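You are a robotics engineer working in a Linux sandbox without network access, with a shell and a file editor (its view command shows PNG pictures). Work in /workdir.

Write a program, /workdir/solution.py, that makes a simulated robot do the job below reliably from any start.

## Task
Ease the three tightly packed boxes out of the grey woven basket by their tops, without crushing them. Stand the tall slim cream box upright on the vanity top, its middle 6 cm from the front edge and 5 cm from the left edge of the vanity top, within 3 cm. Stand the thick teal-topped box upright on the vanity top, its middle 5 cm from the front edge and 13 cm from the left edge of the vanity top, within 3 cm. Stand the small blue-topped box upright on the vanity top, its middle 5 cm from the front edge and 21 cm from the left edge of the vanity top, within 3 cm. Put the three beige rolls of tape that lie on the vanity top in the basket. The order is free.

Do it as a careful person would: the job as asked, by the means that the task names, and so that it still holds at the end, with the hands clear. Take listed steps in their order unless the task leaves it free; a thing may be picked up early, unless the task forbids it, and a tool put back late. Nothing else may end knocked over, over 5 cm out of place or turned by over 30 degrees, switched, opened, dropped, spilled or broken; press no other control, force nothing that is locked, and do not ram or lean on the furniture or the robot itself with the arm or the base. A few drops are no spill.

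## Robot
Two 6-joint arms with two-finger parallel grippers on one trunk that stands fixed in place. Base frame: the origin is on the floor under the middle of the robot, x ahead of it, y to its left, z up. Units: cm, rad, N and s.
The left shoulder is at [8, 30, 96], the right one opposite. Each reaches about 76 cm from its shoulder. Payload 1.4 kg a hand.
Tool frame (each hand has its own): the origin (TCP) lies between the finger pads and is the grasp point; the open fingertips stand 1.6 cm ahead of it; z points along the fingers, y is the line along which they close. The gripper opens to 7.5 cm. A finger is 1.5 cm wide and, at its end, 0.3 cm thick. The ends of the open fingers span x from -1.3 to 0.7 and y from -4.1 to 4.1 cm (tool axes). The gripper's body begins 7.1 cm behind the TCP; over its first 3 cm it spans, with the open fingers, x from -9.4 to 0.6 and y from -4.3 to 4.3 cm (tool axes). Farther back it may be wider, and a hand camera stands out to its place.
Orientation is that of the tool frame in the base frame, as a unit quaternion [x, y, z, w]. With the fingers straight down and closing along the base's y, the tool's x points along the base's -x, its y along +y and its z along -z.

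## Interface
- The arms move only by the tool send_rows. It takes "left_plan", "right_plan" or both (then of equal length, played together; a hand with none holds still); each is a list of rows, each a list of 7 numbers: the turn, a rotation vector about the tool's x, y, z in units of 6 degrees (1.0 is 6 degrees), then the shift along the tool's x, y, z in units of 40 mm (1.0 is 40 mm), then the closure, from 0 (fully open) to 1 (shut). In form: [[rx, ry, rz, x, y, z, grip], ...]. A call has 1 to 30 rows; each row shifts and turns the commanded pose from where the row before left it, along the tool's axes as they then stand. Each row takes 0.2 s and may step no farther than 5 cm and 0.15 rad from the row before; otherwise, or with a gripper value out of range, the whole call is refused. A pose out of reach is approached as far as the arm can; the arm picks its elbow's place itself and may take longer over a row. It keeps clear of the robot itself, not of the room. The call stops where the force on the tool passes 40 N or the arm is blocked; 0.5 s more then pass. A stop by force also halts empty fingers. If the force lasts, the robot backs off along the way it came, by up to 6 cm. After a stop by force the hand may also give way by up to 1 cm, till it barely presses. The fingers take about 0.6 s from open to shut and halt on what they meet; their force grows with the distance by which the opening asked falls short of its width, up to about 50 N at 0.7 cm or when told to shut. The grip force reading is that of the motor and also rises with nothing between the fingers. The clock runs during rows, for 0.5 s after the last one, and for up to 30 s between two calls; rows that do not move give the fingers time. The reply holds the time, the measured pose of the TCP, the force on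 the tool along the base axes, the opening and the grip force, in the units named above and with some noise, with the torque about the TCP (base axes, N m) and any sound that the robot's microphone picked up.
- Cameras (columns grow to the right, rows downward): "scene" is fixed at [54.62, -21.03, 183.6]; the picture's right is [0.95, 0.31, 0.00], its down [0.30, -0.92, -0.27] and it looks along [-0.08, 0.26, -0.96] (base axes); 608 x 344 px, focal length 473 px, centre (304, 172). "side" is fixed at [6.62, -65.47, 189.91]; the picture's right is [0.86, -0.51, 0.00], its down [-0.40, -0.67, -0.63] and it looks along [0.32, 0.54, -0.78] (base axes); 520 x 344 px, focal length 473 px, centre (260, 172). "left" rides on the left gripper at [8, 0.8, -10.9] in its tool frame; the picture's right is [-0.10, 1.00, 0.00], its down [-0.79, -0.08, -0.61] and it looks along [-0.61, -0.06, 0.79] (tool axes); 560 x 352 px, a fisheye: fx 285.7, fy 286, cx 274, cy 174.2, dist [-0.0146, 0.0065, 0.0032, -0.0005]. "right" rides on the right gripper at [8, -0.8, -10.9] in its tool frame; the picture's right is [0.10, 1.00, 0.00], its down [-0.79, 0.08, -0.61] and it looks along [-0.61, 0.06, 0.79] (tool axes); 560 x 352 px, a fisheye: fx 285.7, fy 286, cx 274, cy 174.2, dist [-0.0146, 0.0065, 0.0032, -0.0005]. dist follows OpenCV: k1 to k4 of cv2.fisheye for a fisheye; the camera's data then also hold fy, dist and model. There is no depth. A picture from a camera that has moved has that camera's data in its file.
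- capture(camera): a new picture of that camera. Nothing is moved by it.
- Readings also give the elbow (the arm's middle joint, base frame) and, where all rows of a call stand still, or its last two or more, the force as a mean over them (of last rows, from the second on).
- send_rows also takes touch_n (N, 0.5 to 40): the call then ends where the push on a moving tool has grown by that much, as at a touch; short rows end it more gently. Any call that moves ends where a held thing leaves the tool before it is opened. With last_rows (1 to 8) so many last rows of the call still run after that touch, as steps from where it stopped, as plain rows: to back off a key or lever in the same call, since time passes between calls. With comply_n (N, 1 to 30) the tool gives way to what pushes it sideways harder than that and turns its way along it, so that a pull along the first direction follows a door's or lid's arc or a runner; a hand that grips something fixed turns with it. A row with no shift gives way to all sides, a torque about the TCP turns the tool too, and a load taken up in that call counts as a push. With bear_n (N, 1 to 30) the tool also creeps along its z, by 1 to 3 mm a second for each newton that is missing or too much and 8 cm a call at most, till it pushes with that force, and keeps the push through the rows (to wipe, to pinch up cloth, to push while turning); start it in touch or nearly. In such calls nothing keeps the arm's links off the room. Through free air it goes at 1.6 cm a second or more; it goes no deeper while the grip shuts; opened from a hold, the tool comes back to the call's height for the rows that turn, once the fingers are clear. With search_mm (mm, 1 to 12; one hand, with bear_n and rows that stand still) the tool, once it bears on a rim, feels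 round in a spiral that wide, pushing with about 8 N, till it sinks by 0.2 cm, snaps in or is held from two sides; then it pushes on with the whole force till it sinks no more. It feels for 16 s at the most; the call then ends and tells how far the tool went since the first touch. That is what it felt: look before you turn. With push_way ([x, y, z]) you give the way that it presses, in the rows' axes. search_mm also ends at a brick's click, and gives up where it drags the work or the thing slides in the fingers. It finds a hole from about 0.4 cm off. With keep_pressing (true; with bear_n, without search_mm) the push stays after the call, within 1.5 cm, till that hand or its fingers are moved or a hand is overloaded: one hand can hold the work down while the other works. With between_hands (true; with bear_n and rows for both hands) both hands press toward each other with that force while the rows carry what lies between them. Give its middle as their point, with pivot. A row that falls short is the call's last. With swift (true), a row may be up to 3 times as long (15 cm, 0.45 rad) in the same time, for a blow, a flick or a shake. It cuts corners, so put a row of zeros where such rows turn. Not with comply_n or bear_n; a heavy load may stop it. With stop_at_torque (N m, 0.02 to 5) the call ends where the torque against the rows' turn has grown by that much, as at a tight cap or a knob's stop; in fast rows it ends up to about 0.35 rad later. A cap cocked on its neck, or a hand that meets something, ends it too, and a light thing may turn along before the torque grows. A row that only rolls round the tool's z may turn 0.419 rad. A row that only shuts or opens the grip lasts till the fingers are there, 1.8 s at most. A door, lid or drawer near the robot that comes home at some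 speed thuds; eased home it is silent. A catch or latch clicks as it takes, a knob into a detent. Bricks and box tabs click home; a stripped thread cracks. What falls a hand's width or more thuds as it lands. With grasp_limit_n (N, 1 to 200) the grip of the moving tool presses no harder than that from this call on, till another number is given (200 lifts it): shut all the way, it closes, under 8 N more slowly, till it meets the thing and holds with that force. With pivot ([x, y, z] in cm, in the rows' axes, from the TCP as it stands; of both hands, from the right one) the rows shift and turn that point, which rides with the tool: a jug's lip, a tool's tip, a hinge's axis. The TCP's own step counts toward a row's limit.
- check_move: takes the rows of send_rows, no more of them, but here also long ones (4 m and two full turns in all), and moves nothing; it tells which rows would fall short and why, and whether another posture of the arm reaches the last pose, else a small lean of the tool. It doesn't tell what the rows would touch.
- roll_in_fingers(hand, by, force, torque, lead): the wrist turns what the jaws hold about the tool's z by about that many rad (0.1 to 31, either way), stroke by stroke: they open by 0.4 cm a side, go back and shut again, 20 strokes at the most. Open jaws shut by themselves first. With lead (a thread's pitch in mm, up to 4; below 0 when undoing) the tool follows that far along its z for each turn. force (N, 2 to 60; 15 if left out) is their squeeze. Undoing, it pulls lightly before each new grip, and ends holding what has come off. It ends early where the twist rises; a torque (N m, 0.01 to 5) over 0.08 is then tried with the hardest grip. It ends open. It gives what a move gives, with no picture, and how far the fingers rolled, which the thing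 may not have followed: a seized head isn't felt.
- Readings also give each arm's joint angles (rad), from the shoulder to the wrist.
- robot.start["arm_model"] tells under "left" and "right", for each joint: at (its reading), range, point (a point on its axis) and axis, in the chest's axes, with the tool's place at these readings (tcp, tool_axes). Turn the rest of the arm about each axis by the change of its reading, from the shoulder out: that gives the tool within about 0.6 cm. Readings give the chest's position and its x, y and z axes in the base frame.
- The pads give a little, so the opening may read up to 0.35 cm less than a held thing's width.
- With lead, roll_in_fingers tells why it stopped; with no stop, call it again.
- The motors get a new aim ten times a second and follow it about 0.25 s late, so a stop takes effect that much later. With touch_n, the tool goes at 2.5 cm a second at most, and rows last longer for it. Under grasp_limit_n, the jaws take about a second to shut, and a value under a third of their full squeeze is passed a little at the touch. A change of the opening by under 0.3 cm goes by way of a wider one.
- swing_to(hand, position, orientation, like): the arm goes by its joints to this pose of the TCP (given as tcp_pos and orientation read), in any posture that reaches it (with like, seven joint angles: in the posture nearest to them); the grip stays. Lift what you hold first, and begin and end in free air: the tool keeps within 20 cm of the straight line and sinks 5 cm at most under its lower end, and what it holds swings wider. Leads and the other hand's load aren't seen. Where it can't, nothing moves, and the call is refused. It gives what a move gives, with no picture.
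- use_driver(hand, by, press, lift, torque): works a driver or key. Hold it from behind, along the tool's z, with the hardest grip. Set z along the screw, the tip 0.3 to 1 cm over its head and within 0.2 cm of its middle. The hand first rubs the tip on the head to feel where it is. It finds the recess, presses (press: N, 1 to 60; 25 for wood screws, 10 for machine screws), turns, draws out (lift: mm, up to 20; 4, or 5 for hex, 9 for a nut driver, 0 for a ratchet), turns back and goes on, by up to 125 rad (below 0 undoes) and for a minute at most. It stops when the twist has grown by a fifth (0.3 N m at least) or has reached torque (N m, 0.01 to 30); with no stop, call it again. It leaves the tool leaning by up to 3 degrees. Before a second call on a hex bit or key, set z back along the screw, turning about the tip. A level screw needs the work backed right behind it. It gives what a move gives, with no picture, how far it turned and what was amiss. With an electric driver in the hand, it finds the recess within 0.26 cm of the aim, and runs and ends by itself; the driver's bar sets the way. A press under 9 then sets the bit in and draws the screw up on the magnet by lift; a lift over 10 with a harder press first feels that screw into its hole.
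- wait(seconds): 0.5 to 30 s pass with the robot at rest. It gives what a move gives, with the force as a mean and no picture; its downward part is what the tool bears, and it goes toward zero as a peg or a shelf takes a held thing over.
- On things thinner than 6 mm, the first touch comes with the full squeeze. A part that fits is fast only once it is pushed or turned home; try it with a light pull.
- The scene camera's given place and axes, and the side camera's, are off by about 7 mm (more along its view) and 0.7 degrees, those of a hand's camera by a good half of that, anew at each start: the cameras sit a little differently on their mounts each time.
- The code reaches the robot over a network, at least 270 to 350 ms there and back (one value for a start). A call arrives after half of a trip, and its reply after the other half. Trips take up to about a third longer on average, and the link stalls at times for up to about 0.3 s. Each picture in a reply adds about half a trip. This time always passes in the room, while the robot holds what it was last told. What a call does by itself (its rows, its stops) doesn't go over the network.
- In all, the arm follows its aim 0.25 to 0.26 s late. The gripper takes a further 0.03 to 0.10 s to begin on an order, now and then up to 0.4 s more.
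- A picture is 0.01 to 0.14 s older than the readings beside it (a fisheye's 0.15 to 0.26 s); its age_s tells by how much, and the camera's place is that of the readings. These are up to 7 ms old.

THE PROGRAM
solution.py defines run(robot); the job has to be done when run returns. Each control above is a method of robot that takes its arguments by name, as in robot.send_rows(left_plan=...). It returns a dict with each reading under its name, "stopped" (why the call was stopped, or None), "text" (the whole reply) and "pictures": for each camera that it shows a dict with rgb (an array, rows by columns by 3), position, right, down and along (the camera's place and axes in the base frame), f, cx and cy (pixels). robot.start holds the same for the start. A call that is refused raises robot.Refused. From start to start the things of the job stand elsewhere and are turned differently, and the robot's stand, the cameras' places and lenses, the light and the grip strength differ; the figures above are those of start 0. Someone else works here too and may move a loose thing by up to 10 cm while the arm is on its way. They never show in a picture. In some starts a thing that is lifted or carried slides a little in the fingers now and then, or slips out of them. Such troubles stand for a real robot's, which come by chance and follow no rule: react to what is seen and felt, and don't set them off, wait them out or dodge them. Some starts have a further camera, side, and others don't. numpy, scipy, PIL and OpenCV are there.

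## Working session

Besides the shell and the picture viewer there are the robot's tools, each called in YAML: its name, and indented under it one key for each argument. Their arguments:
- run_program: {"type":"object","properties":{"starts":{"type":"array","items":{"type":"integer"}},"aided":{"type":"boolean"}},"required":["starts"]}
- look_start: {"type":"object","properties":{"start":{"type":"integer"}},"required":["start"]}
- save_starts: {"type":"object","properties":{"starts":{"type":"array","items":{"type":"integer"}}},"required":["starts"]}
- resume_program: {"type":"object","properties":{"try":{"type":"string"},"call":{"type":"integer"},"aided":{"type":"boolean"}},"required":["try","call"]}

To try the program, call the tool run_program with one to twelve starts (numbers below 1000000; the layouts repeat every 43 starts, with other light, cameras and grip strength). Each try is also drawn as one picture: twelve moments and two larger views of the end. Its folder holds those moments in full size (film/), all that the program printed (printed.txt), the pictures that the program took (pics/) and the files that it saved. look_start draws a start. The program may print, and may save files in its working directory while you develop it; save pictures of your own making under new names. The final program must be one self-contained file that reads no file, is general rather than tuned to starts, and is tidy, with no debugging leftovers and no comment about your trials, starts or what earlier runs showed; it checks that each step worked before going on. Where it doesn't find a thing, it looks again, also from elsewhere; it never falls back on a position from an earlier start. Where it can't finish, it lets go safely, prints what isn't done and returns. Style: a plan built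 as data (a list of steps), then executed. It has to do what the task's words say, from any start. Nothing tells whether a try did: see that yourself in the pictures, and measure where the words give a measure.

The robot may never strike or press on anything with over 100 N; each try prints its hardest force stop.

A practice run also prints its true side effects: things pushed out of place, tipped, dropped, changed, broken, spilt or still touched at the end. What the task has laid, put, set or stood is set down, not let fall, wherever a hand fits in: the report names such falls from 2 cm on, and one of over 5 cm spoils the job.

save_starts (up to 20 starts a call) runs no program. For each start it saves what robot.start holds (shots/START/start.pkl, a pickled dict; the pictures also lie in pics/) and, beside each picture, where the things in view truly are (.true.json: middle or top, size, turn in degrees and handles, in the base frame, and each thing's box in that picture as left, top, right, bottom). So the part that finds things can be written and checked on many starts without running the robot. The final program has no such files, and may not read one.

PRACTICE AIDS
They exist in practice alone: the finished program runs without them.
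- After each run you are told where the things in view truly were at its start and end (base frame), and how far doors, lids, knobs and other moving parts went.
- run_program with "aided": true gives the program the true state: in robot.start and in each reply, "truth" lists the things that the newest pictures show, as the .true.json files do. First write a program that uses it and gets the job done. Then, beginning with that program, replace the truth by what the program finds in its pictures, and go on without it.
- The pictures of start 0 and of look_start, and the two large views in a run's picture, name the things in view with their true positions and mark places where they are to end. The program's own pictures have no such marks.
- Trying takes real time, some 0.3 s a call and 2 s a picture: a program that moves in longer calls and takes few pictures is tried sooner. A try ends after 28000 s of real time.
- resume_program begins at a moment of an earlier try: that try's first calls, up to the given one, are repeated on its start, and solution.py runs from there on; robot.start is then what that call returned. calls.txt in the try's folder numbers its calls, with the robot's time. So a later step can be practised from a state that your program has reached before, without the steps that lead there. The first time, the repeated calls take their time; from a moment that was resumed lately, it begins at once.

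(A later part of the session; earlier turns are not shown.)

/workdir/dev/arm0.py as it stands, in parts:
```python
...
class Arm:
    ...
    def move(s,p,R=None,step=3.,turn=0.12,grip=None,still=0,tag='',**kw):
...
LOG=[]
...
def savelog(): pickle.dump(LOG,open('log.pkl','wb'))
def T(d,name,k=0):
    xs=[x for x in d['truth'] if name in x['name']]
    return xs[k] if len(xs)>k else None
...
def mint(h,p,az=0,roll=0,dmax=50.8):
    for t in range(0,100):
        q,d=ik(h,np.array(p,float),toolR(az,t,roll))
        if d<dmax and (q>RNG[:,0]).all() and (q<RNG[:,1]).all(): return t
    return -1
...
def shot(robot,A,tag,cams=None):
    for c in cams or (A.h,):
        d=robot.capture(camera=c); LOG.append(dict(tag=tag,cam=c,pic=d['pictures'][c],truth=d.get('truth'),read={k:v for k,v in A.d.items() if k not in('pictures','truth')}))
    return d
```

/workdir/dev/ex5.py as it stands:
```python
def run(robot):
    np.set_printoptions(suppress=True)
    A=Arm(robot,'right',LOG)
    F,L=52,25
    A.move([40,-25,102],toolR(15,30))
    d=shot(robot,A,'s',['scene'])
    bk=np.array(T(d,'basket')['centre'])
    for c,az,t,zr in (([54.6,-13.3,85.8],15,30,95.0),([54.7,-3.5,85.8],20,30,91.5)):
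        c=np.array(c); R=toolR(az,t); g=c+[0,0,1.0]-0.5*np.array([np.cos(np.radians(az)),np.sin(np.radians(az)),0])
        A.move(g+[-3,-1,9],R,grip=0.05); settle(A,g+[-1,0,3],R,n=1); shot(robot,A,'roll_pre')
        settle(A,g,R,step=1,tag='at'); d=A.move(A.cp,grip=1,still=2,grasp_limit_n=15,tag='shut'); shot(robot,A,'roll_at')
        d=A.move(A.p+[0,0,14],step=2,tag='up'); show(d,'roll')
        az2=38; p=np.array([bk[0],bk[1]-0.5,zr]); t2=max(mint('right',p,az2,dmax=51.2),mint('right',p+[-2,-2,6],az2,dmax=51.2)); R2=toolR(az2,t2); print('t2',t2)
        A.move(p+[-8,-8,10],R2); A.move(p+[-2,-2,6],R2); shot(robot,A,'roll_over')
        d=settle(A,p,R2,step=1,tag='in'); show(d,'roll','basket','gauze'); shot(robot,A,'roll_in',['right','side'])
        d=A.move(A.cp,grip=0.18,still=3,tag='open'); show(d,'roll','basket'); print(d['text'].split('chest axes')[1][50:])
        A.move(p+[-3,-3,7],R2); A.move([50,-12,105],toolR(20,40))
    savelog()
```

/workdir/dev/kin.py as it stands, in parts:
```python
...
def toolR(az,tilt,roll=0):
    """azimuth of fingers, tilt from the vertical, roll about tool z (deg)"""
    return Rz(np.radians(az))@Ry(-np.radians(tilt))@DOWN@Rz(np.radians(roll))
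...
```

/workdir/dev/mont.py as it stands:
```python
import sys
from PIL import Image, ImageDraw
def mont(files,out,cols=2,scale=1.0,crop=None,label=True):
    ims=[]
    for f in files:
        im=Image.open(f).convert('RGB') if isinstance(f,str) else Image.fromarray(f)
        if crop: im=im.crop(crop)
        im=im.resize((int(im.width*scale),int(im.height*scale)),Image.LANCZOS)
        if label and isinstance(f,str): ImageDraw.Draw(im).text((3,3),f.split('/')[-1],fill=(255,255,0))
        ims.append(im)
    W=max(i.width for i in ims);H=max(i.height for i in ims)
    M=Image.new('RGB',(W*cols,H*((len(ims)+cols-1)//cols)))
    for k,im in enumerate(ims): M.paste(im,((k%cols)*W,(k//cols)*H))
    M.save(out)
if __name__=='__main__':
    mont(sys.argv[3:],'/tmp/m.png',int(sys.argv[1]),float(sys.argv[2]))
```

```bash
cd /workdir/runs/008_start2; tail -24 calls.txt | tr '\n' ';'; python3 - <<'E'
import pickle,sys
sys.path.insert(0,'/workdir/dev')
from mont import mont
log=pickle.load(open('log.pkl','rb'))
for l in log: print(l['tag'],l['cam'],l['read']['right_tcp_pos'],l['read']['right_orientation'],l['read']['right_joint angles'])
ims=[l['pic']['rgb'][::-1,::-1].copy() if l['cam']=='right' else l['pic']['rgb'] for l in log[1:]]
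ims=ims[:5]+ims[6:]
mont(ims,'/tmp/m.png',3,1.0)
E
```

```text
102 152.0 s send_rows;103 153.6 s send_rows;104 156.1 s send_rows;105 157.7 s send_rows;106 159.2 s send_rows;107 160.4 s send_rows;108 160.7 s capture;109 162.4 s send_rows;110 163.4 s send_rows;111 164.5 s send_rows;112 167.6 s send_rows;113 167.9 s capture;114 170.3 s send_rows;115 172.4 s send_rows;116 174.1 s send_rows;117 174.4 s capture;118 176.9 s send_rows;119 178.1 s send_rows;120 179.1 s send_rows;121 179.5 s capture;122 180.0 s capture;123 182.1 s send_rows;124 183.7 s send_rows;125 186.2 s send_rows;s scene [39.97, -25.19, 101.85] [-0.124, 0.96, 0.032, 0.25] [0.126, -0.023, 0.0, 1.731, 0.927, 1.506, -0.115]
roll_pre right [52.98, -13.53, 89.48] [-0.126, 0.958, 0.035, 0.254] [0.344, 0.606, 0.0, 1.41, 0.607, 1.609, 0.073]
roll_at right [54.3, -13.08, 87.22] [-0.131, 0.955, 0.042, 0.263] [0.34, 0.665, 0.0, 1.412, 0.525, 1.595, 0.061]
roll_over right [64.8, 5.22, 101.61] [-0.275, 0.792, 0.177, 0.516] [0.51, 0.96, 0.0, 0.682, 0.351, 1.429, -0.068]
roll_in right [66.55, 7.35, 95.08] [-0.273, 0.798, 0.175, 0.507] [0.527, 1.169, 0.0, 0.525, 0.318, 1.449, -0.054]
roll_in side [66.55, 7.35, 95.08] [-0.273, 0.798, 0.175, 0.507] [0.527, 1.169, 0.0, 0.525, 0.318, 1.449, -0.054]
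roll_pre right [53.16, -3.73, 89.68] [-0.166, 0.952, 0.045, 0.253] [0.522, 0.792, 0.0, 1.089, 0.745, 1.656, 0.154]
roll_at right [54.48, -3.32, 87.32] [-0.17, 0.948, 0.056, 0.262] [0.511, 0.843, 0.0, 1.103, 0.656, 1.634, 0.14]
roll_over right [64.89, 5.18, 97.13] [-0.276, 0.787, 0.176, 0.523] [0.51, 0.929, 0.0, 0.932, 0.115, 1.431, -0.073]
roll_in right [65.95, 7.05, 89.43] [-0.282, 0.821, 0.165, 0.468] [0.529, 1.232, 0.0, 0.552, 0.325, 1.452, -0.063]
roll_in side [65.95, 7.05, 89.43] [-0.282, 0.821, 0.165, 0.468] [0.529, 1.232, 0.0, 0.552, 0.325, 1.452, -0.063]
```

View /tmp/m.png

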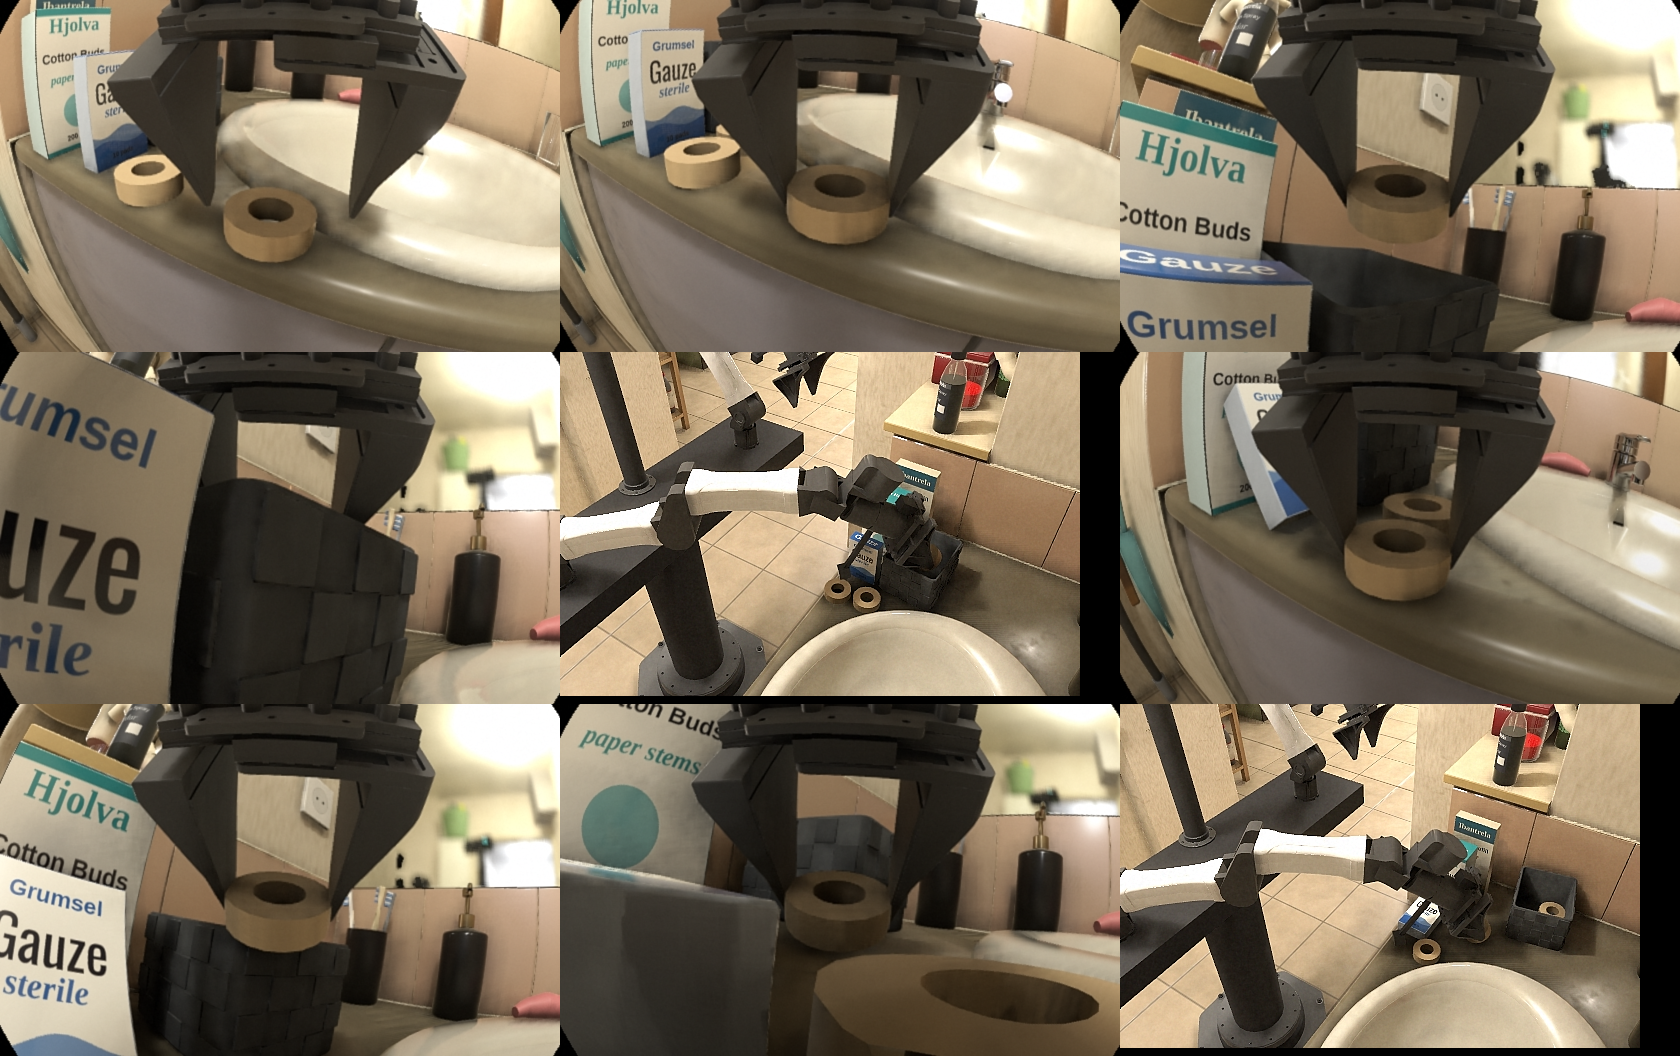

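```bash
cd /workdir/dev && sed -i 's/for c,az,t,zr in .*/for c,az,t,zr in (([54.6,-13.3,85.8],15,30,99.5),):/; s/d=A.move(A.p+\[0,0,14\]/d=A.move(A.p+[-2,-1,12]/' ex5.py && sed -i "s/print(d\['text'\].split('chest axes')\[1\]\[50:\])/print(d['text'].split('chest axes')[1][40:], d['text'][:150])/" ex5.py && cat kin.py arm0.py ex5.py > ../solution.py
```

```text
(no output)
```

resume_program:
  try: "007_start2"
  call: 82
  aided: true

```text
start 2: the program ran to its end; ended at 157 s after 23 calls; force stops 0; side effects: scent refill broken; picture: runs/009_start2/film.png
truly, at the start (base frame, cm): scent refill box middle [67.2, 6.2, 94.5], turned 0.0 degrees; vanity top left end top [66.0, 13.5, 85.0], turned -90.0 degrees; cotton buds box middle [67.2, 10.6, 92.8], turned 0.0 degrees; gauze box middle [67.2, 3.3, 90.3], turned 0.0 degrees; plaster tape roll middle [60.5, -2.5, 85.8], turned -90.0 degrees; woven basket middle [67.2, 7.5, 89.4], turned -90.0 degrees; plaster tape roll middle [54.7, -3.5, 85.8], turned -90.0 degrees; plaster tape roll middle [54.6, -13.3, 85.8], turned -3.0 degrees; hand brush middle [45.2, 53.2, 74.8], turned -90.0 degrees; dustpan middle [48.2, 53.2, 73.6], turned -90.0 degrees; candle glass middle [59.8, 40.8, 111.7], turned -90.0 degrees; hand cream sachet middle [65.0, -60.0, 85.2], turned -90.0 degrees; first aid tin middle [56.2, 51.8, 111.1], turned -90.0 degrees; room spray bottle middle [60.4, 28.3, 117.9], turned -160.0 degrees; squeezed toothpaste tube middle [56.9, -69.0, 85.9], turned -90.0 degrees; first aid tin lid middle [56.2, 51.8, 115.5], turned to -0.0 degrees (shut 0.0, open 100.0)
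truly, at the end (base frame, cm): scent refill box middle [59.4, 19.1, 94.1], turned -2.0 degrees; vanity top left end top [66.0, 13.5, 85.0], turned -90.0 degrees; cotton buds box middle [56.9, 13.0, 92.4], turned -2.0 degrees; gauze box middle [56.8, 3.4, 89.9], turned -1.0 degrees; plaster tape roll middle [60.5, -2.5, 85.8], turned -90.0 degrees; woven basket middle [66.9, 7.9, 89.4], turned -94.0 degrees; plaster tape roll middle [54.7, -3.5, 85.8], turned -90.0 degrees; plaster tape roll middle [65.0, 9.2, 86.2], turned -68.0 degrees; candle glass middle [59.8, 40.8, 111.7], turned -90.0 degrees; room spray bottle middle [60.4, 28.3, 117.9], turned -160.0 degrees; first aid tin middle [56.2, 51.8, 111.1], turned -90.0 degrees; spray trigger middle [59.5, 30.8, 123.8], turned to -0.0 degrees (shut 0.0, open 22.0); first aid tin lid middle [56.2, 51.8, 115.5], turned to -0.0 degrees (shut 0.0, open 100.0)
truly, parts that move: first aid tin lid turns from 0 (shut) to 100 (open) degrees: -0 at the start, -0 to -0 on the way, -0 at the end; basin tap lever turns from 0 (shut) to 25 (open) degrees: -0 at the start, -0 to -0 on the way, -0 at the end; basin tap heat collar turns from 45 (shut) to -45 (open) degrees: 0 at the start, 0 to 0 on the way, 0 at the end; left vanity door turns from 0 (shut) to 88 (open) degrees: 0 at the start, 0 to 0 on the way, 0 at the end; soap dispenser pump slides from 0 (shut) to 14 (open) mm: -0 at the start, -0 to -0 on the way, -0 at the end; spray trigger turns from 0 (shut) to 22 (open) degrees: -0 at the start, -0 to -0 on the way, -0 at the end
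r at t 132.6 cmd [ 54.12 -13.43  86.8 ] err [-0.55 -0.13  1.15] [-0.1  0.4 -0.1] F [-7.8 -2.5  4.8] gap 7.1 gf 0.1 
r shut t 137.8 cmd [ 55.18 -13.21  84.6 ] err [-1.03 -0.19  2.58] [-0.3  1.  -0.1] F [-8.9 -3.   9.7] gap 4.83 gf 11.1 
r up t 140.9 cmd [ 52.15 -14.4   99.18] err [-0.07 -0.06 -1.  ] [-0.4  1.4 -0.1] F [-0.4  0.5 -1.7] gap 4.83 gf 11.0 
       pla [60.5, -2.5, 85.8] -90 0 | pla [54.7, -3.5, 85.8] -90 0 | pla [52.7, -14.7, 96.5] -4 0
t2 69
r in t 147.9 cmd [66.6  7.4 99.5] err [ 0.04 -0.26 -0.04] [-0.4  0.1  0.5] F [7.8 4.3 1.8] gap 4.83 gf 11.3 
       gau [56.8, 3.4, 89.9] -1 0 | pla [60.5, -2.5, 85.8] -90 0 | wov [66.6, 7.9, 89.4] -94 0 | pla [54.7, -3.5, 85.8] -90 0 | pla [67.9, 7.3, 97.9] 13 39
r open t 153.1 cmd [ 66.64   7.7  100.14] err [ 0.12 -0.21 -1.1 ] [-0.6  0.7  0.2] F [6.2 3.2 1.2] gap 6.11 gf 0.1 
       pla [60.5, -2.5, 85.8] -90 0 | wov [66.9, 7.9, 89.4] -94 0 | pla [54.7, -3.5, 85.8] -90 0 | pla [65.0, 9.2, 86.2] -68 0
0, 0.0, 1.0]]
heard: thud time_s: 153.1
left_tcp_pos: [25.23, 29.98, 105.09]
left_orientation: [-0.001, 0.965, 0.003, 0.264]
left_ft_force: [0.3, -0.6, 0.6]
left_mean force: [0
```

```bash
cd /workdir/dev && cat > ex6.py <<'E'
def run(robot):
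    np.set_printoptions(suppress=True)
    A=Arm(robot,'left',LOG); S=robot.start
    v=T(S,'vanity')['top']; F=v[0]-14; L=v[1]+11.5
    LOG.append(dict(tag='start',start=S))
    A.move([min(A.p[0],30),A.p[1]-4,100],toolR(0,10))
    poses=[([F-18,L-17,100],0,30),([F-8,L-17,97],-20,35),([F+2,L-16,101],0,None),([F+6,L-18,104],0,None),([F+3,L-8,96],0,55),([F+0,L-22,93],0,55),([F-2,L-28,91],-15,None),([F-3,L-35,91],-25,None),([F-8,L-20,104],15,50)]
    for k,(p,az,t) in enumerate(poses):
        p=np.array(p,float); tm=mint('left',p,az,dmax=50); t=max(t or 0,tm+2,30)
        if k==4: A.move([F-2,L-12,104])
        A.move(p,toolR(az,t),still=1); shot(robot,A,f'p{k}')
    shot(robot,A,'end',['scene'])
    savelog()
E
cat kin.py arm0.py ex6.py > ../solution.py
```

```text
(no output)
```

run_program:
  starts: [4,12,24,8,1,30]
  aided: true

```text
start 4: the program ran to its end; ended at 26 s after 21 calls; force stops 0; side effects: none; picture: runs/010_start4/film.png
truly, at the start (base frame, cm): scent refill box middle [62.2, 6.2, 94.5], turned 0.0 degrees; vanity top left end top [61.0, 13.5, 85.0], turned -90.0 degrees; cotton buds box middle [62.2, 10.6, 92.8], turned 0.0 degrees; gauze box middle [62.2, 3.3, 90.3], turned 0.0 degrees; plaster tape roll middle [55.5, -2.5, 85.8], turned -90.0 degrees; woven basket middle [62.2, 7.5, 89.4], turned -90.0 degrees; plaster tape roll middle [49.7, -3.5, 85.8], turned -90.0 degrees; plaster tape roll middle [50.9, -10.7, 85.8], turned -179.0 degrees; hand brush middle [40.2, 53.2, 74.8], turned -90.0 degrees; dustpan middle [43.2, 53.2, 73.6], turned -90.0 degrees; hand cream sachet middle [60.0, -60.0, 85.2], turned -90.0 degrees; squeezed toothpaste tube middle [51.9, -69.0, 85.9], turned -90.0 degrees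; candle glass middle [54.8, 40.8, 111.7], turned -90.0 degrees; squeezed toothpaste tube cap middle [58.8, -69.0, 86.7], turned -90.0 degrees; first aid tin middle [51.2, 51.8, 111.1], turned -90.0 degrees
truly, at the end (base frame, cm): scent refill box middle [62.2, 6.2, 94.5], turned 0.0 degrees; vanity top left end top [61.0, 13.5, 85.0], turned -90.0 degrees; cotton buds box middle [62.2, 10.6, 92.8], turned 0.0 degrees; gauze box middle [62.2, 3.3, 90.3], turned 0.0 degrees; plaster tape roll middle [55.5, -2.5, 85.8], turned -90.0 degrees; woven basket middle [62.2, 7.5, 89.4], turned -90.0 degrees; plaster tape roll middle [49.7, -3.5, 85.8], turned -90.0 degrees; plaster tape roll middle [50.9, -10.7, 85.8], turned -179.0 degrees; room spray bottle middle [55.4, 28.3, 117.9], turned -160.0 degrees; spray trigger middle [54.5, 30.8, 123.8], turned to -0.0 degrees (shut 0.0, open 22.0); hand cream sachet middle [60.0, -60.0, 85.2], turned -90.0 degrees; candle glass middle [54.8, 40.8, 111.7], turned -90.0 degrees; squeezed toothpaste tube middle [51.9, -69.0, 85.9], turned -90.0 degrees; squeezed toothpaste tube cap middle [58.8, -69.0, 86.7], turned -90.0 degrees
truly, parts that move: first aid tin lid turns from 0 (shut) to 100 (open) degrees: -0 at the start, -0 to -0 on the way, -0 at the end; spray trigger turns from 0 (shut) to 22 (open) degrees: -0 at the start, -0 to -0 on the way, -0 at the end; soap dispenser pump slides from 0 (shut) to 14 (open) mm: -0 at the start, -0 to -0 on the way, -0 at the end

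start 12: the program ran to its end; ended at 27 s after 21 calls; force stops 0; side effects: none; picture: runs/010_start12/film.png
truly, at the start (base frame, cm): scent refill box middle [72.2, 1.2, 94.5], turned 0.0 degrees; vanity top left end top [71.0, 8.5, 85.0], turned -90.0 degrees; cotton buds box middle [72.2, 5.6, 92.8], turned 0.0 degrees; gauze box middle [72.2, -1.7, 90.3], turned 0.0 degrees; plaster tape roll middle [65.5, -7.5, 85.8], turned -90.0 degrees; woven basket middle [72.2, 2.5, 89.4], turned -90.0 degrees; plaster tape roll middle [59.7, -8.5, 85.8], turned -90.0 degrees; plaster tape roll middle [59.0, -16.2, 85.8], turned -180.0 degrees; hand brush middle [50.2, 48.2, 74.8], turned -90.0 degrees; dustpan middle [53.2, 48.2, 73.6], turned -90.0 degrees; candle glass middle [64.8, 35.8, 111.7], turned -90.0 degrees; first aid tin middle [61.2, 46.8, 111.1], turned -90.0 degrees; first aid tin lid middle [61.2, 46.8, 115.5], turned to -0.0 degrees (shut 0.0, open 100.0); room spray bottle middle [65.4, 23.3, 117.9], turned -160.0 degrees
truly, at the end (base frame, cm): scent refill box middle [72.2, 1.2, 94.5], turned 0.0 degrees; vanity top left end top [71.0, 8.5, 85.0], turned -90.0 degrees; cotton buds box middle [72.2, 5.6, 92.8], turned 0.0 degrees; gauze box middle [72.2, -1.7, 90.3], turned 0.0 degrees; plaster tape roll middle [65.5, -7.5, 85.8], turned -90.0 degrees; woven basket middle [72.2, 2.5, 89.4], turned -90.0 degrees; plaster tape roll middle [59.7, -8.5, 85.8], turned -90.0 degrees; plaster tape roll middle [59.0, -16.2, 85.8], turned -180.0 degrees; room spray bottle middle [65.4, 23.3, 117.9], turned -160.0 degrees; spray trigger middle [64.5, 25.8, 123.8], turned to -0.0 degrees (shut 0.0, open 22.0); candle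 glass middle [64.8, 35.8, 111.7], turned -90.0 degrees
truly, parts that move: first aid tin lid turns from 0 (shut) to 100 (open) degrees: -0 at the start, -0 to -0 on the way, -0 at the end; spray trigger turns from 0 (shut) to 22 (open) degrees: -0 at the start, -0 to -0 on the way, -0 at the end; soap dispenser pump slides from 0 (shut) to 14 (open) mm: -0 at the start, -0 to -0 on the way, -0 at the end

start 24: the program ran to its end; ended at 26 s after 21 calls; force stops 0; side effects: none; picture: runs/010_start24/film.png
truly, at the start (base frame, cm): scent refill box middle [67.2, -2.9, 94.5], turned 0.0 degrees; vanity top left end top [66.0, 3.5, 85.0], turned -90.0 degrees; cotton buds box middle [67.2, 1.5, 92.8], turned 0.0 degrees; gauze box middle [67.2, -5.8, 90.3], turned 0.0 degrees; plaster tape roll middle [60.5, -11.6, 85.8], turned -90.0 degrees; woven basket middle [67.2, -1.6, 89.4], turned -90.0 degrees; plaster tape roll middle [54.7, -12.6, 85.8], turned -90.0 degrees; plaster tape roll middle [55.5, -21.0, 85.8], turned 84.0 degrees; hand brush middle [45.2, 43.2, 74.8], turned -90.0 degrees; dustpan middle [48.2, 43.2, 73.6], turned -90.0 degrees; first aid tin middle [56.2, 41.8, 111.1], turned -90.0 degrees; candle glass middle [59.8, 30.8, 111.7], turned -90.0 degrees; room spray bottle middle [60.4, 18.3, 117.9], turned -160.0 degrees
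truly, at the end (base frame, cm): scent refill box middle [67.2, -2.9, 94.5], turned 0.0 degrees; vanity top left end top [66.0, 3.5, 85.0], turned -90.0 degrees; cotton buds box middle [67.2, 1.5, 92.8], turned 0.0 degrees; gauze box middle [67.2, -5.8, 90.3], turned 0.0 degrees; plaster tape roll middle [60.5, -11.6, 85.8], turned -90.0 degrees; woven basket middle [67.2, -1.6, 89.4], turned -90.0 degrees; plaster tape roll middle [54.7, -12.6, 85.8], turned -90.0 degrees; plaster tape roll middle [55.5, -21.0, 85.8], turned 84.0 degrees; room spray bottle middle [60.4, 18.3, 117.9], turned -160.0 degrees; candle glass middle [59.8, 30.8, 111.7], turned -90.0 degrees
truly, parts that move: spray trigger turns from 0 (shut) to 22 (open) degrees: -0 at the start, -0 to -0 on the way, -0 at the end; soap dispenser pump slides from 0 (shut) to 14 (open) mm: -0 at the start, -0 to -0 on the way, -0 at the end

start 8: the program ran to its end; ended at 25 s after 21 calls; force stops 0; side effects: none; picture: runs/010_start8/film.png
truly, at the start (base frame, cm): scent refill box middle [67.2, 11.2, 94.5], turned 0.0 degrees; vanity top left end top [66.0, 18.5, 85.0], turned -90.0 degrees; cotton buds box middle [67.2, 15.6, 92.8], turned 0.0 degrees; gauze box middle [67.2, 8.3, 90.3], turned 0.0 degrees; plaster tape roll middle [60.5, 2.5, 85.8], turned -90.0 degrees; woven basket middle [67.2, 12.5, 89.4], turned -90.0 degrees; plaster tape roll middle [54.7, 1.5, 85.8], turned -90.0 degrees; plaster tape roll middle [54.1, -5.6, 85.8], turned -97.0 degrees; hand cream sachet middle [65.0, -55.0, 85.2], turned -90.0 degrees; squeezed toothpaste tube middle [56.9, -64.0, 85.9], turned -90.0 degrees; hand brush middle [45.2, 58.2, 74.8], turned -90.0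 degrees; candle glass middle [59.8, 45.8, 111.7], turned -90.0 degrees; room spray bottle middle [60.4, 33.3, 117.9], turned -160.0 degrees; dustpan middle [48.2, 58.2, 73.6], turned -90.0 degrees; squeezed toothpaste tube cap middle [63.8, -64.0, 86.7], turned -90.0 degrees; first aid tin middle [56.2, 56.8, 111.1], turned -90.0 degrees
truly, at the end (base frame, cm): scent refill box middle [67.2, 11.2, 94.5], turned 0.0 degrees; vanity top left end top [66.0, 18.5, 85.0], turned -90.0 degrees; cotton buds box middle [67.2, 15.6, 92.8], turned 0.0 degrees; gauze box middle [67.2, 8.3, 90.3], turned 0.0 degrees; plaster tape roll middle [60.5, 2.5, 85.8], turned -90.0 degrees; woven basket middle [67.2, 12.5, 89.4], turned -90.0 degrees; plaster tape roll middle [54.7, 1.5, 85.8], turned -90.0 degrees; plaster tape roll middle [54.1, -5.6, 85.8], turned -97.0 degrees; room spray bottle middle [60.4, 33.3, 117.9], turned -160.0 degrees; hand cream sachet middle [65.0, -55.0, 85.2], turned -90.0 degrees; spray trigger middle [59.5, 35.8, 123.8], turned to -0.0 degrees (shut 0.0, open 22.0); squeezed toothpaste tube middle [56.9, -64.0, 85.9], turned -90.0 degrees; candle glass middle [59.8, 45.8, 111.7], turned -90.0 degrees; squeezed toothpaste tube cap middle [63.8, -64.0, 86.7], turned -90.0 degrees
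truly, parts that move: first aid tin lid turns from 0 (shut) to 100 (open) degrees: -0 at the start, -0 to -0 on the way, -0 at the end; spray trigger turns from 0 (shut) to 22 (open) degrees: -0 at the start, -0 to -0 on the way, -0 at the end; soap dispenser pump slides from 0 (shut) to 14 (open) mm: -0 at the start, -0 to -0 on the way, -0 at the end

start 1: the program ran to its end; ended at 27 s after 21 calls; force stops 0; side effects: none; picture: runs/010_start1/film.png
truly, at the start (base frame, cm): scent refill box middle [67.2, 7.3, 94.5], turned 0.0 degrees; vanity top left end top [66.0, 13.5, 85.0], turned -90.0 degrees; cotton buds box middle [67.2, 11.7, 92.8], turned 0.0 degrees; gauze box middle [67.2, 4.4, 90.3], turned 0.0 degrees; plaster tape roll middle [60.5, -1.4, 85.8], turned -90.0 degrees; woven basket middle [67.2, 8.6, 89.4], turned -90.0 degrees; plaster tape roll middle [54.7, -2.4, 85.8], turned -90.0 degrees; plaster tape roll middle [54.5, -9.4, 85.8], turned 0.0 degrees; hand brush middle [45.2, 53.2, 74.8], turned -90.0 degrees; dustpan middle [48.2, 53.2, 73.6], turned -90.0 degrees; candle glass middle [59.8, 40.8, 111.7], turned -90.0 degrees; hand cream sachet middle [65.0, -60.0, 85.2], turned -90.0 degrees; first aid tin middle [56.2, 51.8, 111.1], turned -90.0 degrees; room spray bottle middle [60.4, 28.3, 117.9], turned -160.0 degrees; squeezed toothpaste tube middle [56.9, -69.0, 85.9], turned -90.0 degrees; first aid tin lid middle [56.2, 51.8, 115.5], turned to -0.0 degrees (shut 0.0, open 100.0)
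truly, at the end (base frame, cm): scent refill box middle [67.2, 7.3, 94.5], turned 0.0 degrees; vanity top left end top [66.0, 13.5, 85.0], turned -90.0 degrees; cotton buds box middle [67.2, 11.7, 92.8], turned 0.0 degrees; gauze box middle [67.2, 4.4, 90.3], turned 0.0 degrees; plaster tape roll middle [60.5, -1.4, 85.8], turned -90.0 degrees; woven basket middle [67.2, 8.6, 89.4], turned -90.0 degrees; plaster tape roll middle [54.7, -2.4, 85.8], turned -90.0 degrees; plaster tape roll middle [54.5, -9.4, 85.8], turned 0.0 degrees; room spray bottle middle [60.4, 28.3, 117.9], turned -160.0 degrees; spray trigger middle [59.5, 30.8, 123.8], turned to -0.0 degrees (shut 0.0, open 22.0); hand cream sachet middle [65.0, -60.0, 85.2], turned -90.0 degrees; candle glass middle [59.8, 40.8, 111.7], turned -90.0 degrees; squeezed toothpaste tube middle [56.9, -69.0, 85.9], turned -90.0 degrees
truly, parts that move: first aid tin lid turns from 0 (shut) to 100 (open) degrees: -0 at the start, -0 to -0 on the way, -0 at the end; spray trigger turns from 0 (shut) to 22 (open) degrees: -0 at the start, -0 to -0 on the way, -0 at the end; soap dispenser pump slides from 0 (shut) to 14 (open) mm: -0 at the start, -0 to -0 on the way, -0 at the end

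start 30: the program ran to its end; ended at 25 s after 21 calls; force stops 0; side effects: none; picture: runs/010_start30/film.png
truly, at the start (base frame, cm): scent refill box middle [72.2, 12.6, 94.5], turned 0.0 degrees; vanity top left end top [71.0, 18.5, 85.0], turned -90.0 degrees; cotton buds box middle [72.2, 17.0, 92.8], turned 0.0 degrees; gauze box middle [72.2, 9.7, 90.3], turned 0.0 degrees; plaster tape roll middle [65.5, 3.9, 85.8], turned -90.0 degrees; woven basket middle [72.2, 13.9, 89.4], turned -90.0 degrees; plaster tape roll middle [59.7, 2.9, 85.8], turned -90.0 degrees; plaster tape roll middle [59.7, -3.1, 85.8], turned -90.0 degrees; hand cream sachet middle [70.0, -55.0, 85.2], turned -90.0 degrees; hand brush middle [50.2, 58.2, 74.8], turned -90.0 degrees; squeezed toothpaste tube middle [61.9, -64.0, 85.9], turned -90.0 degrees; dustpan middle [53.2, 58.2, 73.6], turned -90.0 degrees; candle glass middle [64.8, 45.8, 111.7], turned -90.0 degrees; room spray bottle middle [65.4, 33.3, 117.9], turned -160.0 degrees
truly, at the end (base frame, cm): scent refill box middle [72.2, 12.6, 94.5], turned 0.0 degrees; vanity top left end top [71.0, 18.5, 85.0], turned -90.0 degrees; cotton buds box middle [72.2, 17.0, 92.8], turned 0.0 degrees; gauze box middle [72.2, 9.7, 90.3], turned 0.0 degrees; plaster tape roll middle [65.5, 3.9, 85.8], turned -90.0 degrees; woven basket middle [72.2, 13.9, 89.4], turned -90.0 degrees; plaster tape roll middle [59.7, 2.9, 85.8], turned -90.0 degrees; plaster tape roll middle [59.7, -3.1, 85.8], turned -90.0 degrees; room spray bottle middle [65.4, 33.3, 117.9], turned -160.0 degrees; hand cream sachet middle [70.0, -55.0, 85.2], turned -90.0 degrees; candle glass middle [64.8, 45.8, 111.7],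 turned -90.0 degrees; squeezed toothpaste tube middle [61.9, -64.0, 85.9], turned -90.0 degrees
truly, parts that move: spray trigger turns from 0 (shut) to 22 (open) degrees: -0 at the start, -0 to -0 on the way, -0 at the end; soap dispenser pump slides from 0 (shut) to 14 (open) mm: -0 at the start, -0 to -0 on the way, -0 at the end; first aid tin lid turns from 0 (shut) to 100 (open) degrees: -0 at the start, -0 to -0 on the way, -0 at the end
```

```bash
cd /workdir; ls; ls dev; ls runs; cat dev/kin.py; cat dev/arm0.py; cat dev/cam.py; cat dev/data.py; cat dev/mont.py
```

```text
dev
pics
runs
shots
solution.py
start0
summ.py
arm0.py
cam.py
data.py
ex1.py
ex2.py
ex3.py
ex4.py
ex5.py
ex6.py
kin.py
mont.py
004_start2
005_start18
006_start2
007_start2
008_start2
009_start2
010_start1
010_start12
010_start24
010_start30
010_start4
010_start8
import numpy as np
from scipy.spatial.transform import Rotation as Rot

def rotv(v): return Rot.from_rotvec(v).as_matrix()
def logR(R): return Rot.from_matrix(R).as_rotvec()
def Rz(a): return rotv([0,0,a])
def Ry(a): return rotv([0,a,0])
def Rx(a): return rotv([a,0,0])
DOWN=np.diag([-1.,1,-1])
def toolR(az,tilt,roll=0):
    """azimuth of fingers, tilt from the vertical, roll about tool z (deg)"""
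    return Rz(np.radians(az))@Ry(-np.radians(tilt))@DOWN@Rz(np.radians(roll))
USED=[0,1,3,4,5,6]
class Chain:
    def __init__(s,m,chest):
        s.at=np.array(m['at'])[USED]; s.rng=np.array(m['range'])[USED]
        s.pt=np.array(m['point'])[USED]+chest
        ax=np.array(m['axis'])[USED]; s.ax=ax/np.linalg.norm(ax,axis=1)[:,None]
        s.p0=np.array(m['tcp'])+chest
        u,_,vt=np.linalg.svd(np.array(m['tool_axes']).T); s.R0=u@vt
    def fk(s,q,full=False):
        R=np.eye(3); t=np.zeros(3); pts=[];axs=[]
        for i in range(6):
            pts.append(R@s.pt[i]+t); axs.append(R@s.ax[i])
            Ri=rotv(s.ax[i]*(q[i]-s.at[i]))
            t=t+R@(s.pt[i]-Ri@s.pt[i]); R=R@Ri
        p=R@s.p0+t; Rt=R@s.R0
        return (p,Rt,np.array(pts),np.array(axs)) if full else (p,Rt)

SIDE={'left':1,'right':-1}
UPPER=26.4; FORE=np.hypot(24.5,6.0); FOREA=np.arctan2(6.0,24.5); L4=7.4; WZ=16.63; WX=4.4
RNG=np.array([[-2.58309, 3.01942], [-1.53589, 2.05949], [0.03491, 3.05433], [-1.53589, 1.53589], [0.03491, 3.10669], [-2.05949, 2.05949]])
def ik(hand,p,R):
    """returns q, reach (shoulder to J4)"""
    sg=SIDE[hand]
    W=p-WZ*R[:,2]-WX*R[:,0]-np.array([6,30*sg,96.])
    az=np.arctan2(W[1],W[0]); Rl=Rz(-az)@R; z=Rl[:,2]
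    yaw=np.arcsin(np.clip(z[1],-1,1)); pitch=np.arctan2(-z[2],z[0])
    r=np.hypot(W[0],W[1])-2-L4*np.cos(pitch); h=W[2]+L4*np.sin(pitch)
    d=np.hypot(r,h)
    c=(d*d-UPPER**2-FORE**2)/(2*UPPER*FORE)
    bend=np.arccos(np.clip(c,-1,1))
    q2=np.arctan2(r,h)-np.arctan2(FORE*np.sin(bend),UPPER+FORE*np.cos(bend))
    q3=bend+FOREA
    q4=pitch-q2-(q3-np.pi/2)
    R0=Ry(pitch)@Rz(yaw)@np.array([[0,0,1.],[0,1,0],[-1,0,0]])
    M=R0.T@Rl; roll=np.arctan2(M[1,0],M[0,0])
    return np.array([-sg*az,q2,q3,q4,np.pi/2+sg*yaw,-sg*roll]),d
import pickle, os, time
class Arm:
    def __init__(s,robot,hand,log):
        s.r=robot; s.h=hand; s.log=log; s.upd(robot.start); s.cp,s.cR=s.p.copy(),s.R.copy(); s.grip=0.
    def upd(s,d):
        s.d=d; s.p=np.array(d[s.h+'_tcp_pos'],float); s.R=Rot.from_quat(d[s.h+'_orientation']).as_matrix()
        s.q=np.array(d[s.h+'_joint angles'])[USED]; s.gap=d[s.h+'_finger_gap']; s.F=np.array(d[s.h+'_ft_force'])
    def rows(s,p,R,step=3.,turn=0.12,grip=None,still=0):
        g=s.grip if grip is None else grip
        w=logR(s.cR.T@R); n=int(max(1,np.ceil(np.linalg.norm(p-s.cp)/step),np.ceil(np.linalg.norm(w)/turn)))
        out=[]; Rk=s.cR.copy()
        for i in range(n):
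            out.append([*(w/n/np.radians(6)),*(Rk.T@(p-s.cp)/n/4),g]); Rk=Rk@rotv(w/n)
        return [[float(v) for v in r] for r in out]+[[0,0,0,0,0,0,g]]*still
    def move(s,p,R=None,step=3.,turn=0.12,grip=None,still=0,tag='',**kw):
        p=np.array(p,float); R=s.cR if R is None else R
        rows=s.rows(p,R,step,turn,grip,still)
        for i in range(0,len(rows),30):
            d=s.r.send_rows(**{s.h+'_plan':rows[i:i+30]},**kw); s.upd(d)
            if d['stopped']: break
        if grip is not None: s.grip=grip
        s.cp,s.cR=(s.p.copy(),s.R.copy()) if d['stopped'] else (p,R)
        if tag and not tag.startswith(' ') or d['stopped']: print(s.h[0],tag,'t',d['time_s'],'cmd',p.round(2),'err',(s.p-p).round(2),np.degrees(logR(s.R@R.T)).round(1),'F',s.F,'gap',s.gap,'gf',d[s.h+'_grasp_force'],(d['stopped'] or '')[:60])
        return d
LOG=[]
def snap(robot,cam,tag):
    d=robot.capture(camera=cam); LOG.append((tag,cam,d)); return d
def savelog(): pickle.dump(LOG,open('log.pkl','wb'))
def T(d,name,k=0):
    xs=[x for x in d['truth'] if name in x['name']]
    return xs[k] if len(xs)>k else None
def show(d,*names):
    print('      ',' | '.join(f"{x['name'][:3]} {x['centre']} {x['yaw']:.0f} {x['tilt']}" for x in d['truth'] if any(n in x['name'] for n in names)))
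def mint(h,p,az=0,roll=0,dmax=50.8):
    for t in range(0,100):
        q,d=ik(h,np.array(p,float),toolR(az,t,roll))
        if d<dmax and (q>RNG[:,0]).all() and (q<RNG[:,1]).all(): return t
    return -1
def settle(A,p,R,n=2,tol=0.12,tag='',**kw):
    p=np.array(p,float)
    d=A.move(p+getattr(A,'off',0),R,tag=tag,**kw)
    for i in range(n):
        e=p-A.p
        if np.linalg.norm(e)<tol or d['stopped']: break
        d=A.move(A.cp+e,rotv(logR(R@A.R.T))@A.cR,tag='  fix')
    return d
def shot(robot,A,tag,cams=None):
    for c in cams or (A.h,):
        d=robot.capture(camera=c); LOG.append(dict(tag=tag,cam=c,pic=d['pictures'][c],truth=d.get('truth'),read={k:v for k,v in A.d.items() if k not in('pictures','truth')}))
    return d
import cv2
class Cam:
    def __init__(s,pic):
        s.rgb=np.asarray(pic['rgb']); s.c=np.array(pic['position'],float)
        u,_,vt=np.linalg.svd(np.array([pic['right'],pic['down'],pic['along']],float).T); s.R=u@vt
        s.f=np.array([pic['f'],pic.get('fy',pic['f'])]); s.pp=np.array([pic['cx'],pic['cy']]); s.k=pic.get('dist')
    def proj(s,P):
        v=(np.asarray(P,float)-s.c)@s.R
        if s.k is None: return s.pp+s.f*v[...,:2]/v[...,2:]
        r=np.hypot(v[...,0],v[...,1])+1e-9; th=np.arctan2(r,v[...,2]); k=s.k; t2=th*th
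        td=th*(1+t2*(k[0]+t2*(k[1]+t2*(k[2]+t2*k[3]))))
        return s.pp+s.f*v[...,:2]*(td/r)[...,None]
    def rays(s,uv):
        m=(np.asarray(uv,float)-s.pp)/s.f
        if s.k is None:
            v=np.concatenate([m,np.ones_like(m[...,:1])],-1); v/=np.linalg.norm(v,axis=-1,keepdims=True)
        else:
            td=np.linalg.norm(m,axis=-1)+1e-9; th=td.copy(); k=s.k
            for _ in range(5):
                t2=th*th; th=td/(1+t2*(k[0]+t2*(k[1]+t2*(k[2]+t2*k[3]))))
            v=np.concatenate([m*(np.sin(th)/td)[...,None],np.cos(th)[...,None]],-1)
        return v@s.R.T
    def hit(s,uv,z,ax=2):
        r=s.rays(uv); return s.c+r*((z-s.c[ax])/r[...,ax])[...,None]
import pickle,json,sys
exec(open('/workdir/dev/kin.py').read()); exec(open('/workdir/dev/cam.py').read())
from mont import mont
np.set_printoptions(precision=2,suppress=True,linewidth=170)
def shot(s):
    d=pickle.load(open(f'/workdir/shots/{s}/start.pkl','rb'))
    t=json.load(open(f'/workdir/shots/{s}/pics/000_scene.true.json'))['things']
    v=[x for x in t if 'vanity' in x['name']][0]['top']
    return d,t,v[0]-14,v[1]+11.5
import sys
from PIL import Image, ImageDraw
def mont(files,out,cols=2,scale=1.0,crop=None,label=True):
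    ims=[]
    for f in files:
        im=Image.open(f).convert('RGB') if isinstance(f,str) else Image.fromarray(f)
        if crop: im=im.crop(crop)
        im=im.resize((int(im.width*scale),int(im.height*scale)),Image.LANCZOS)
        if label and isinstance(f,str): ImageDraw.Draw(im).text((3,3),f.split('/')[-1],fill=(255,255,0))
        ims.append(im)
    W=max(i.width for i in ims);H=max(i.height for i in ims)
    M=Image.new('RGB',(W*cols,H*((len(ims)+cols-1)//cols)))
    for k,im in enumerate(ims): M.paste(im,((k%cols)*W,(k//cols)*H))
    M.save(out)
if __name__=='__main__':
    mont(sys.argv[3:],'/tmp/m.png',int(sys.argv[1]),float(sys.argv[2]))
```

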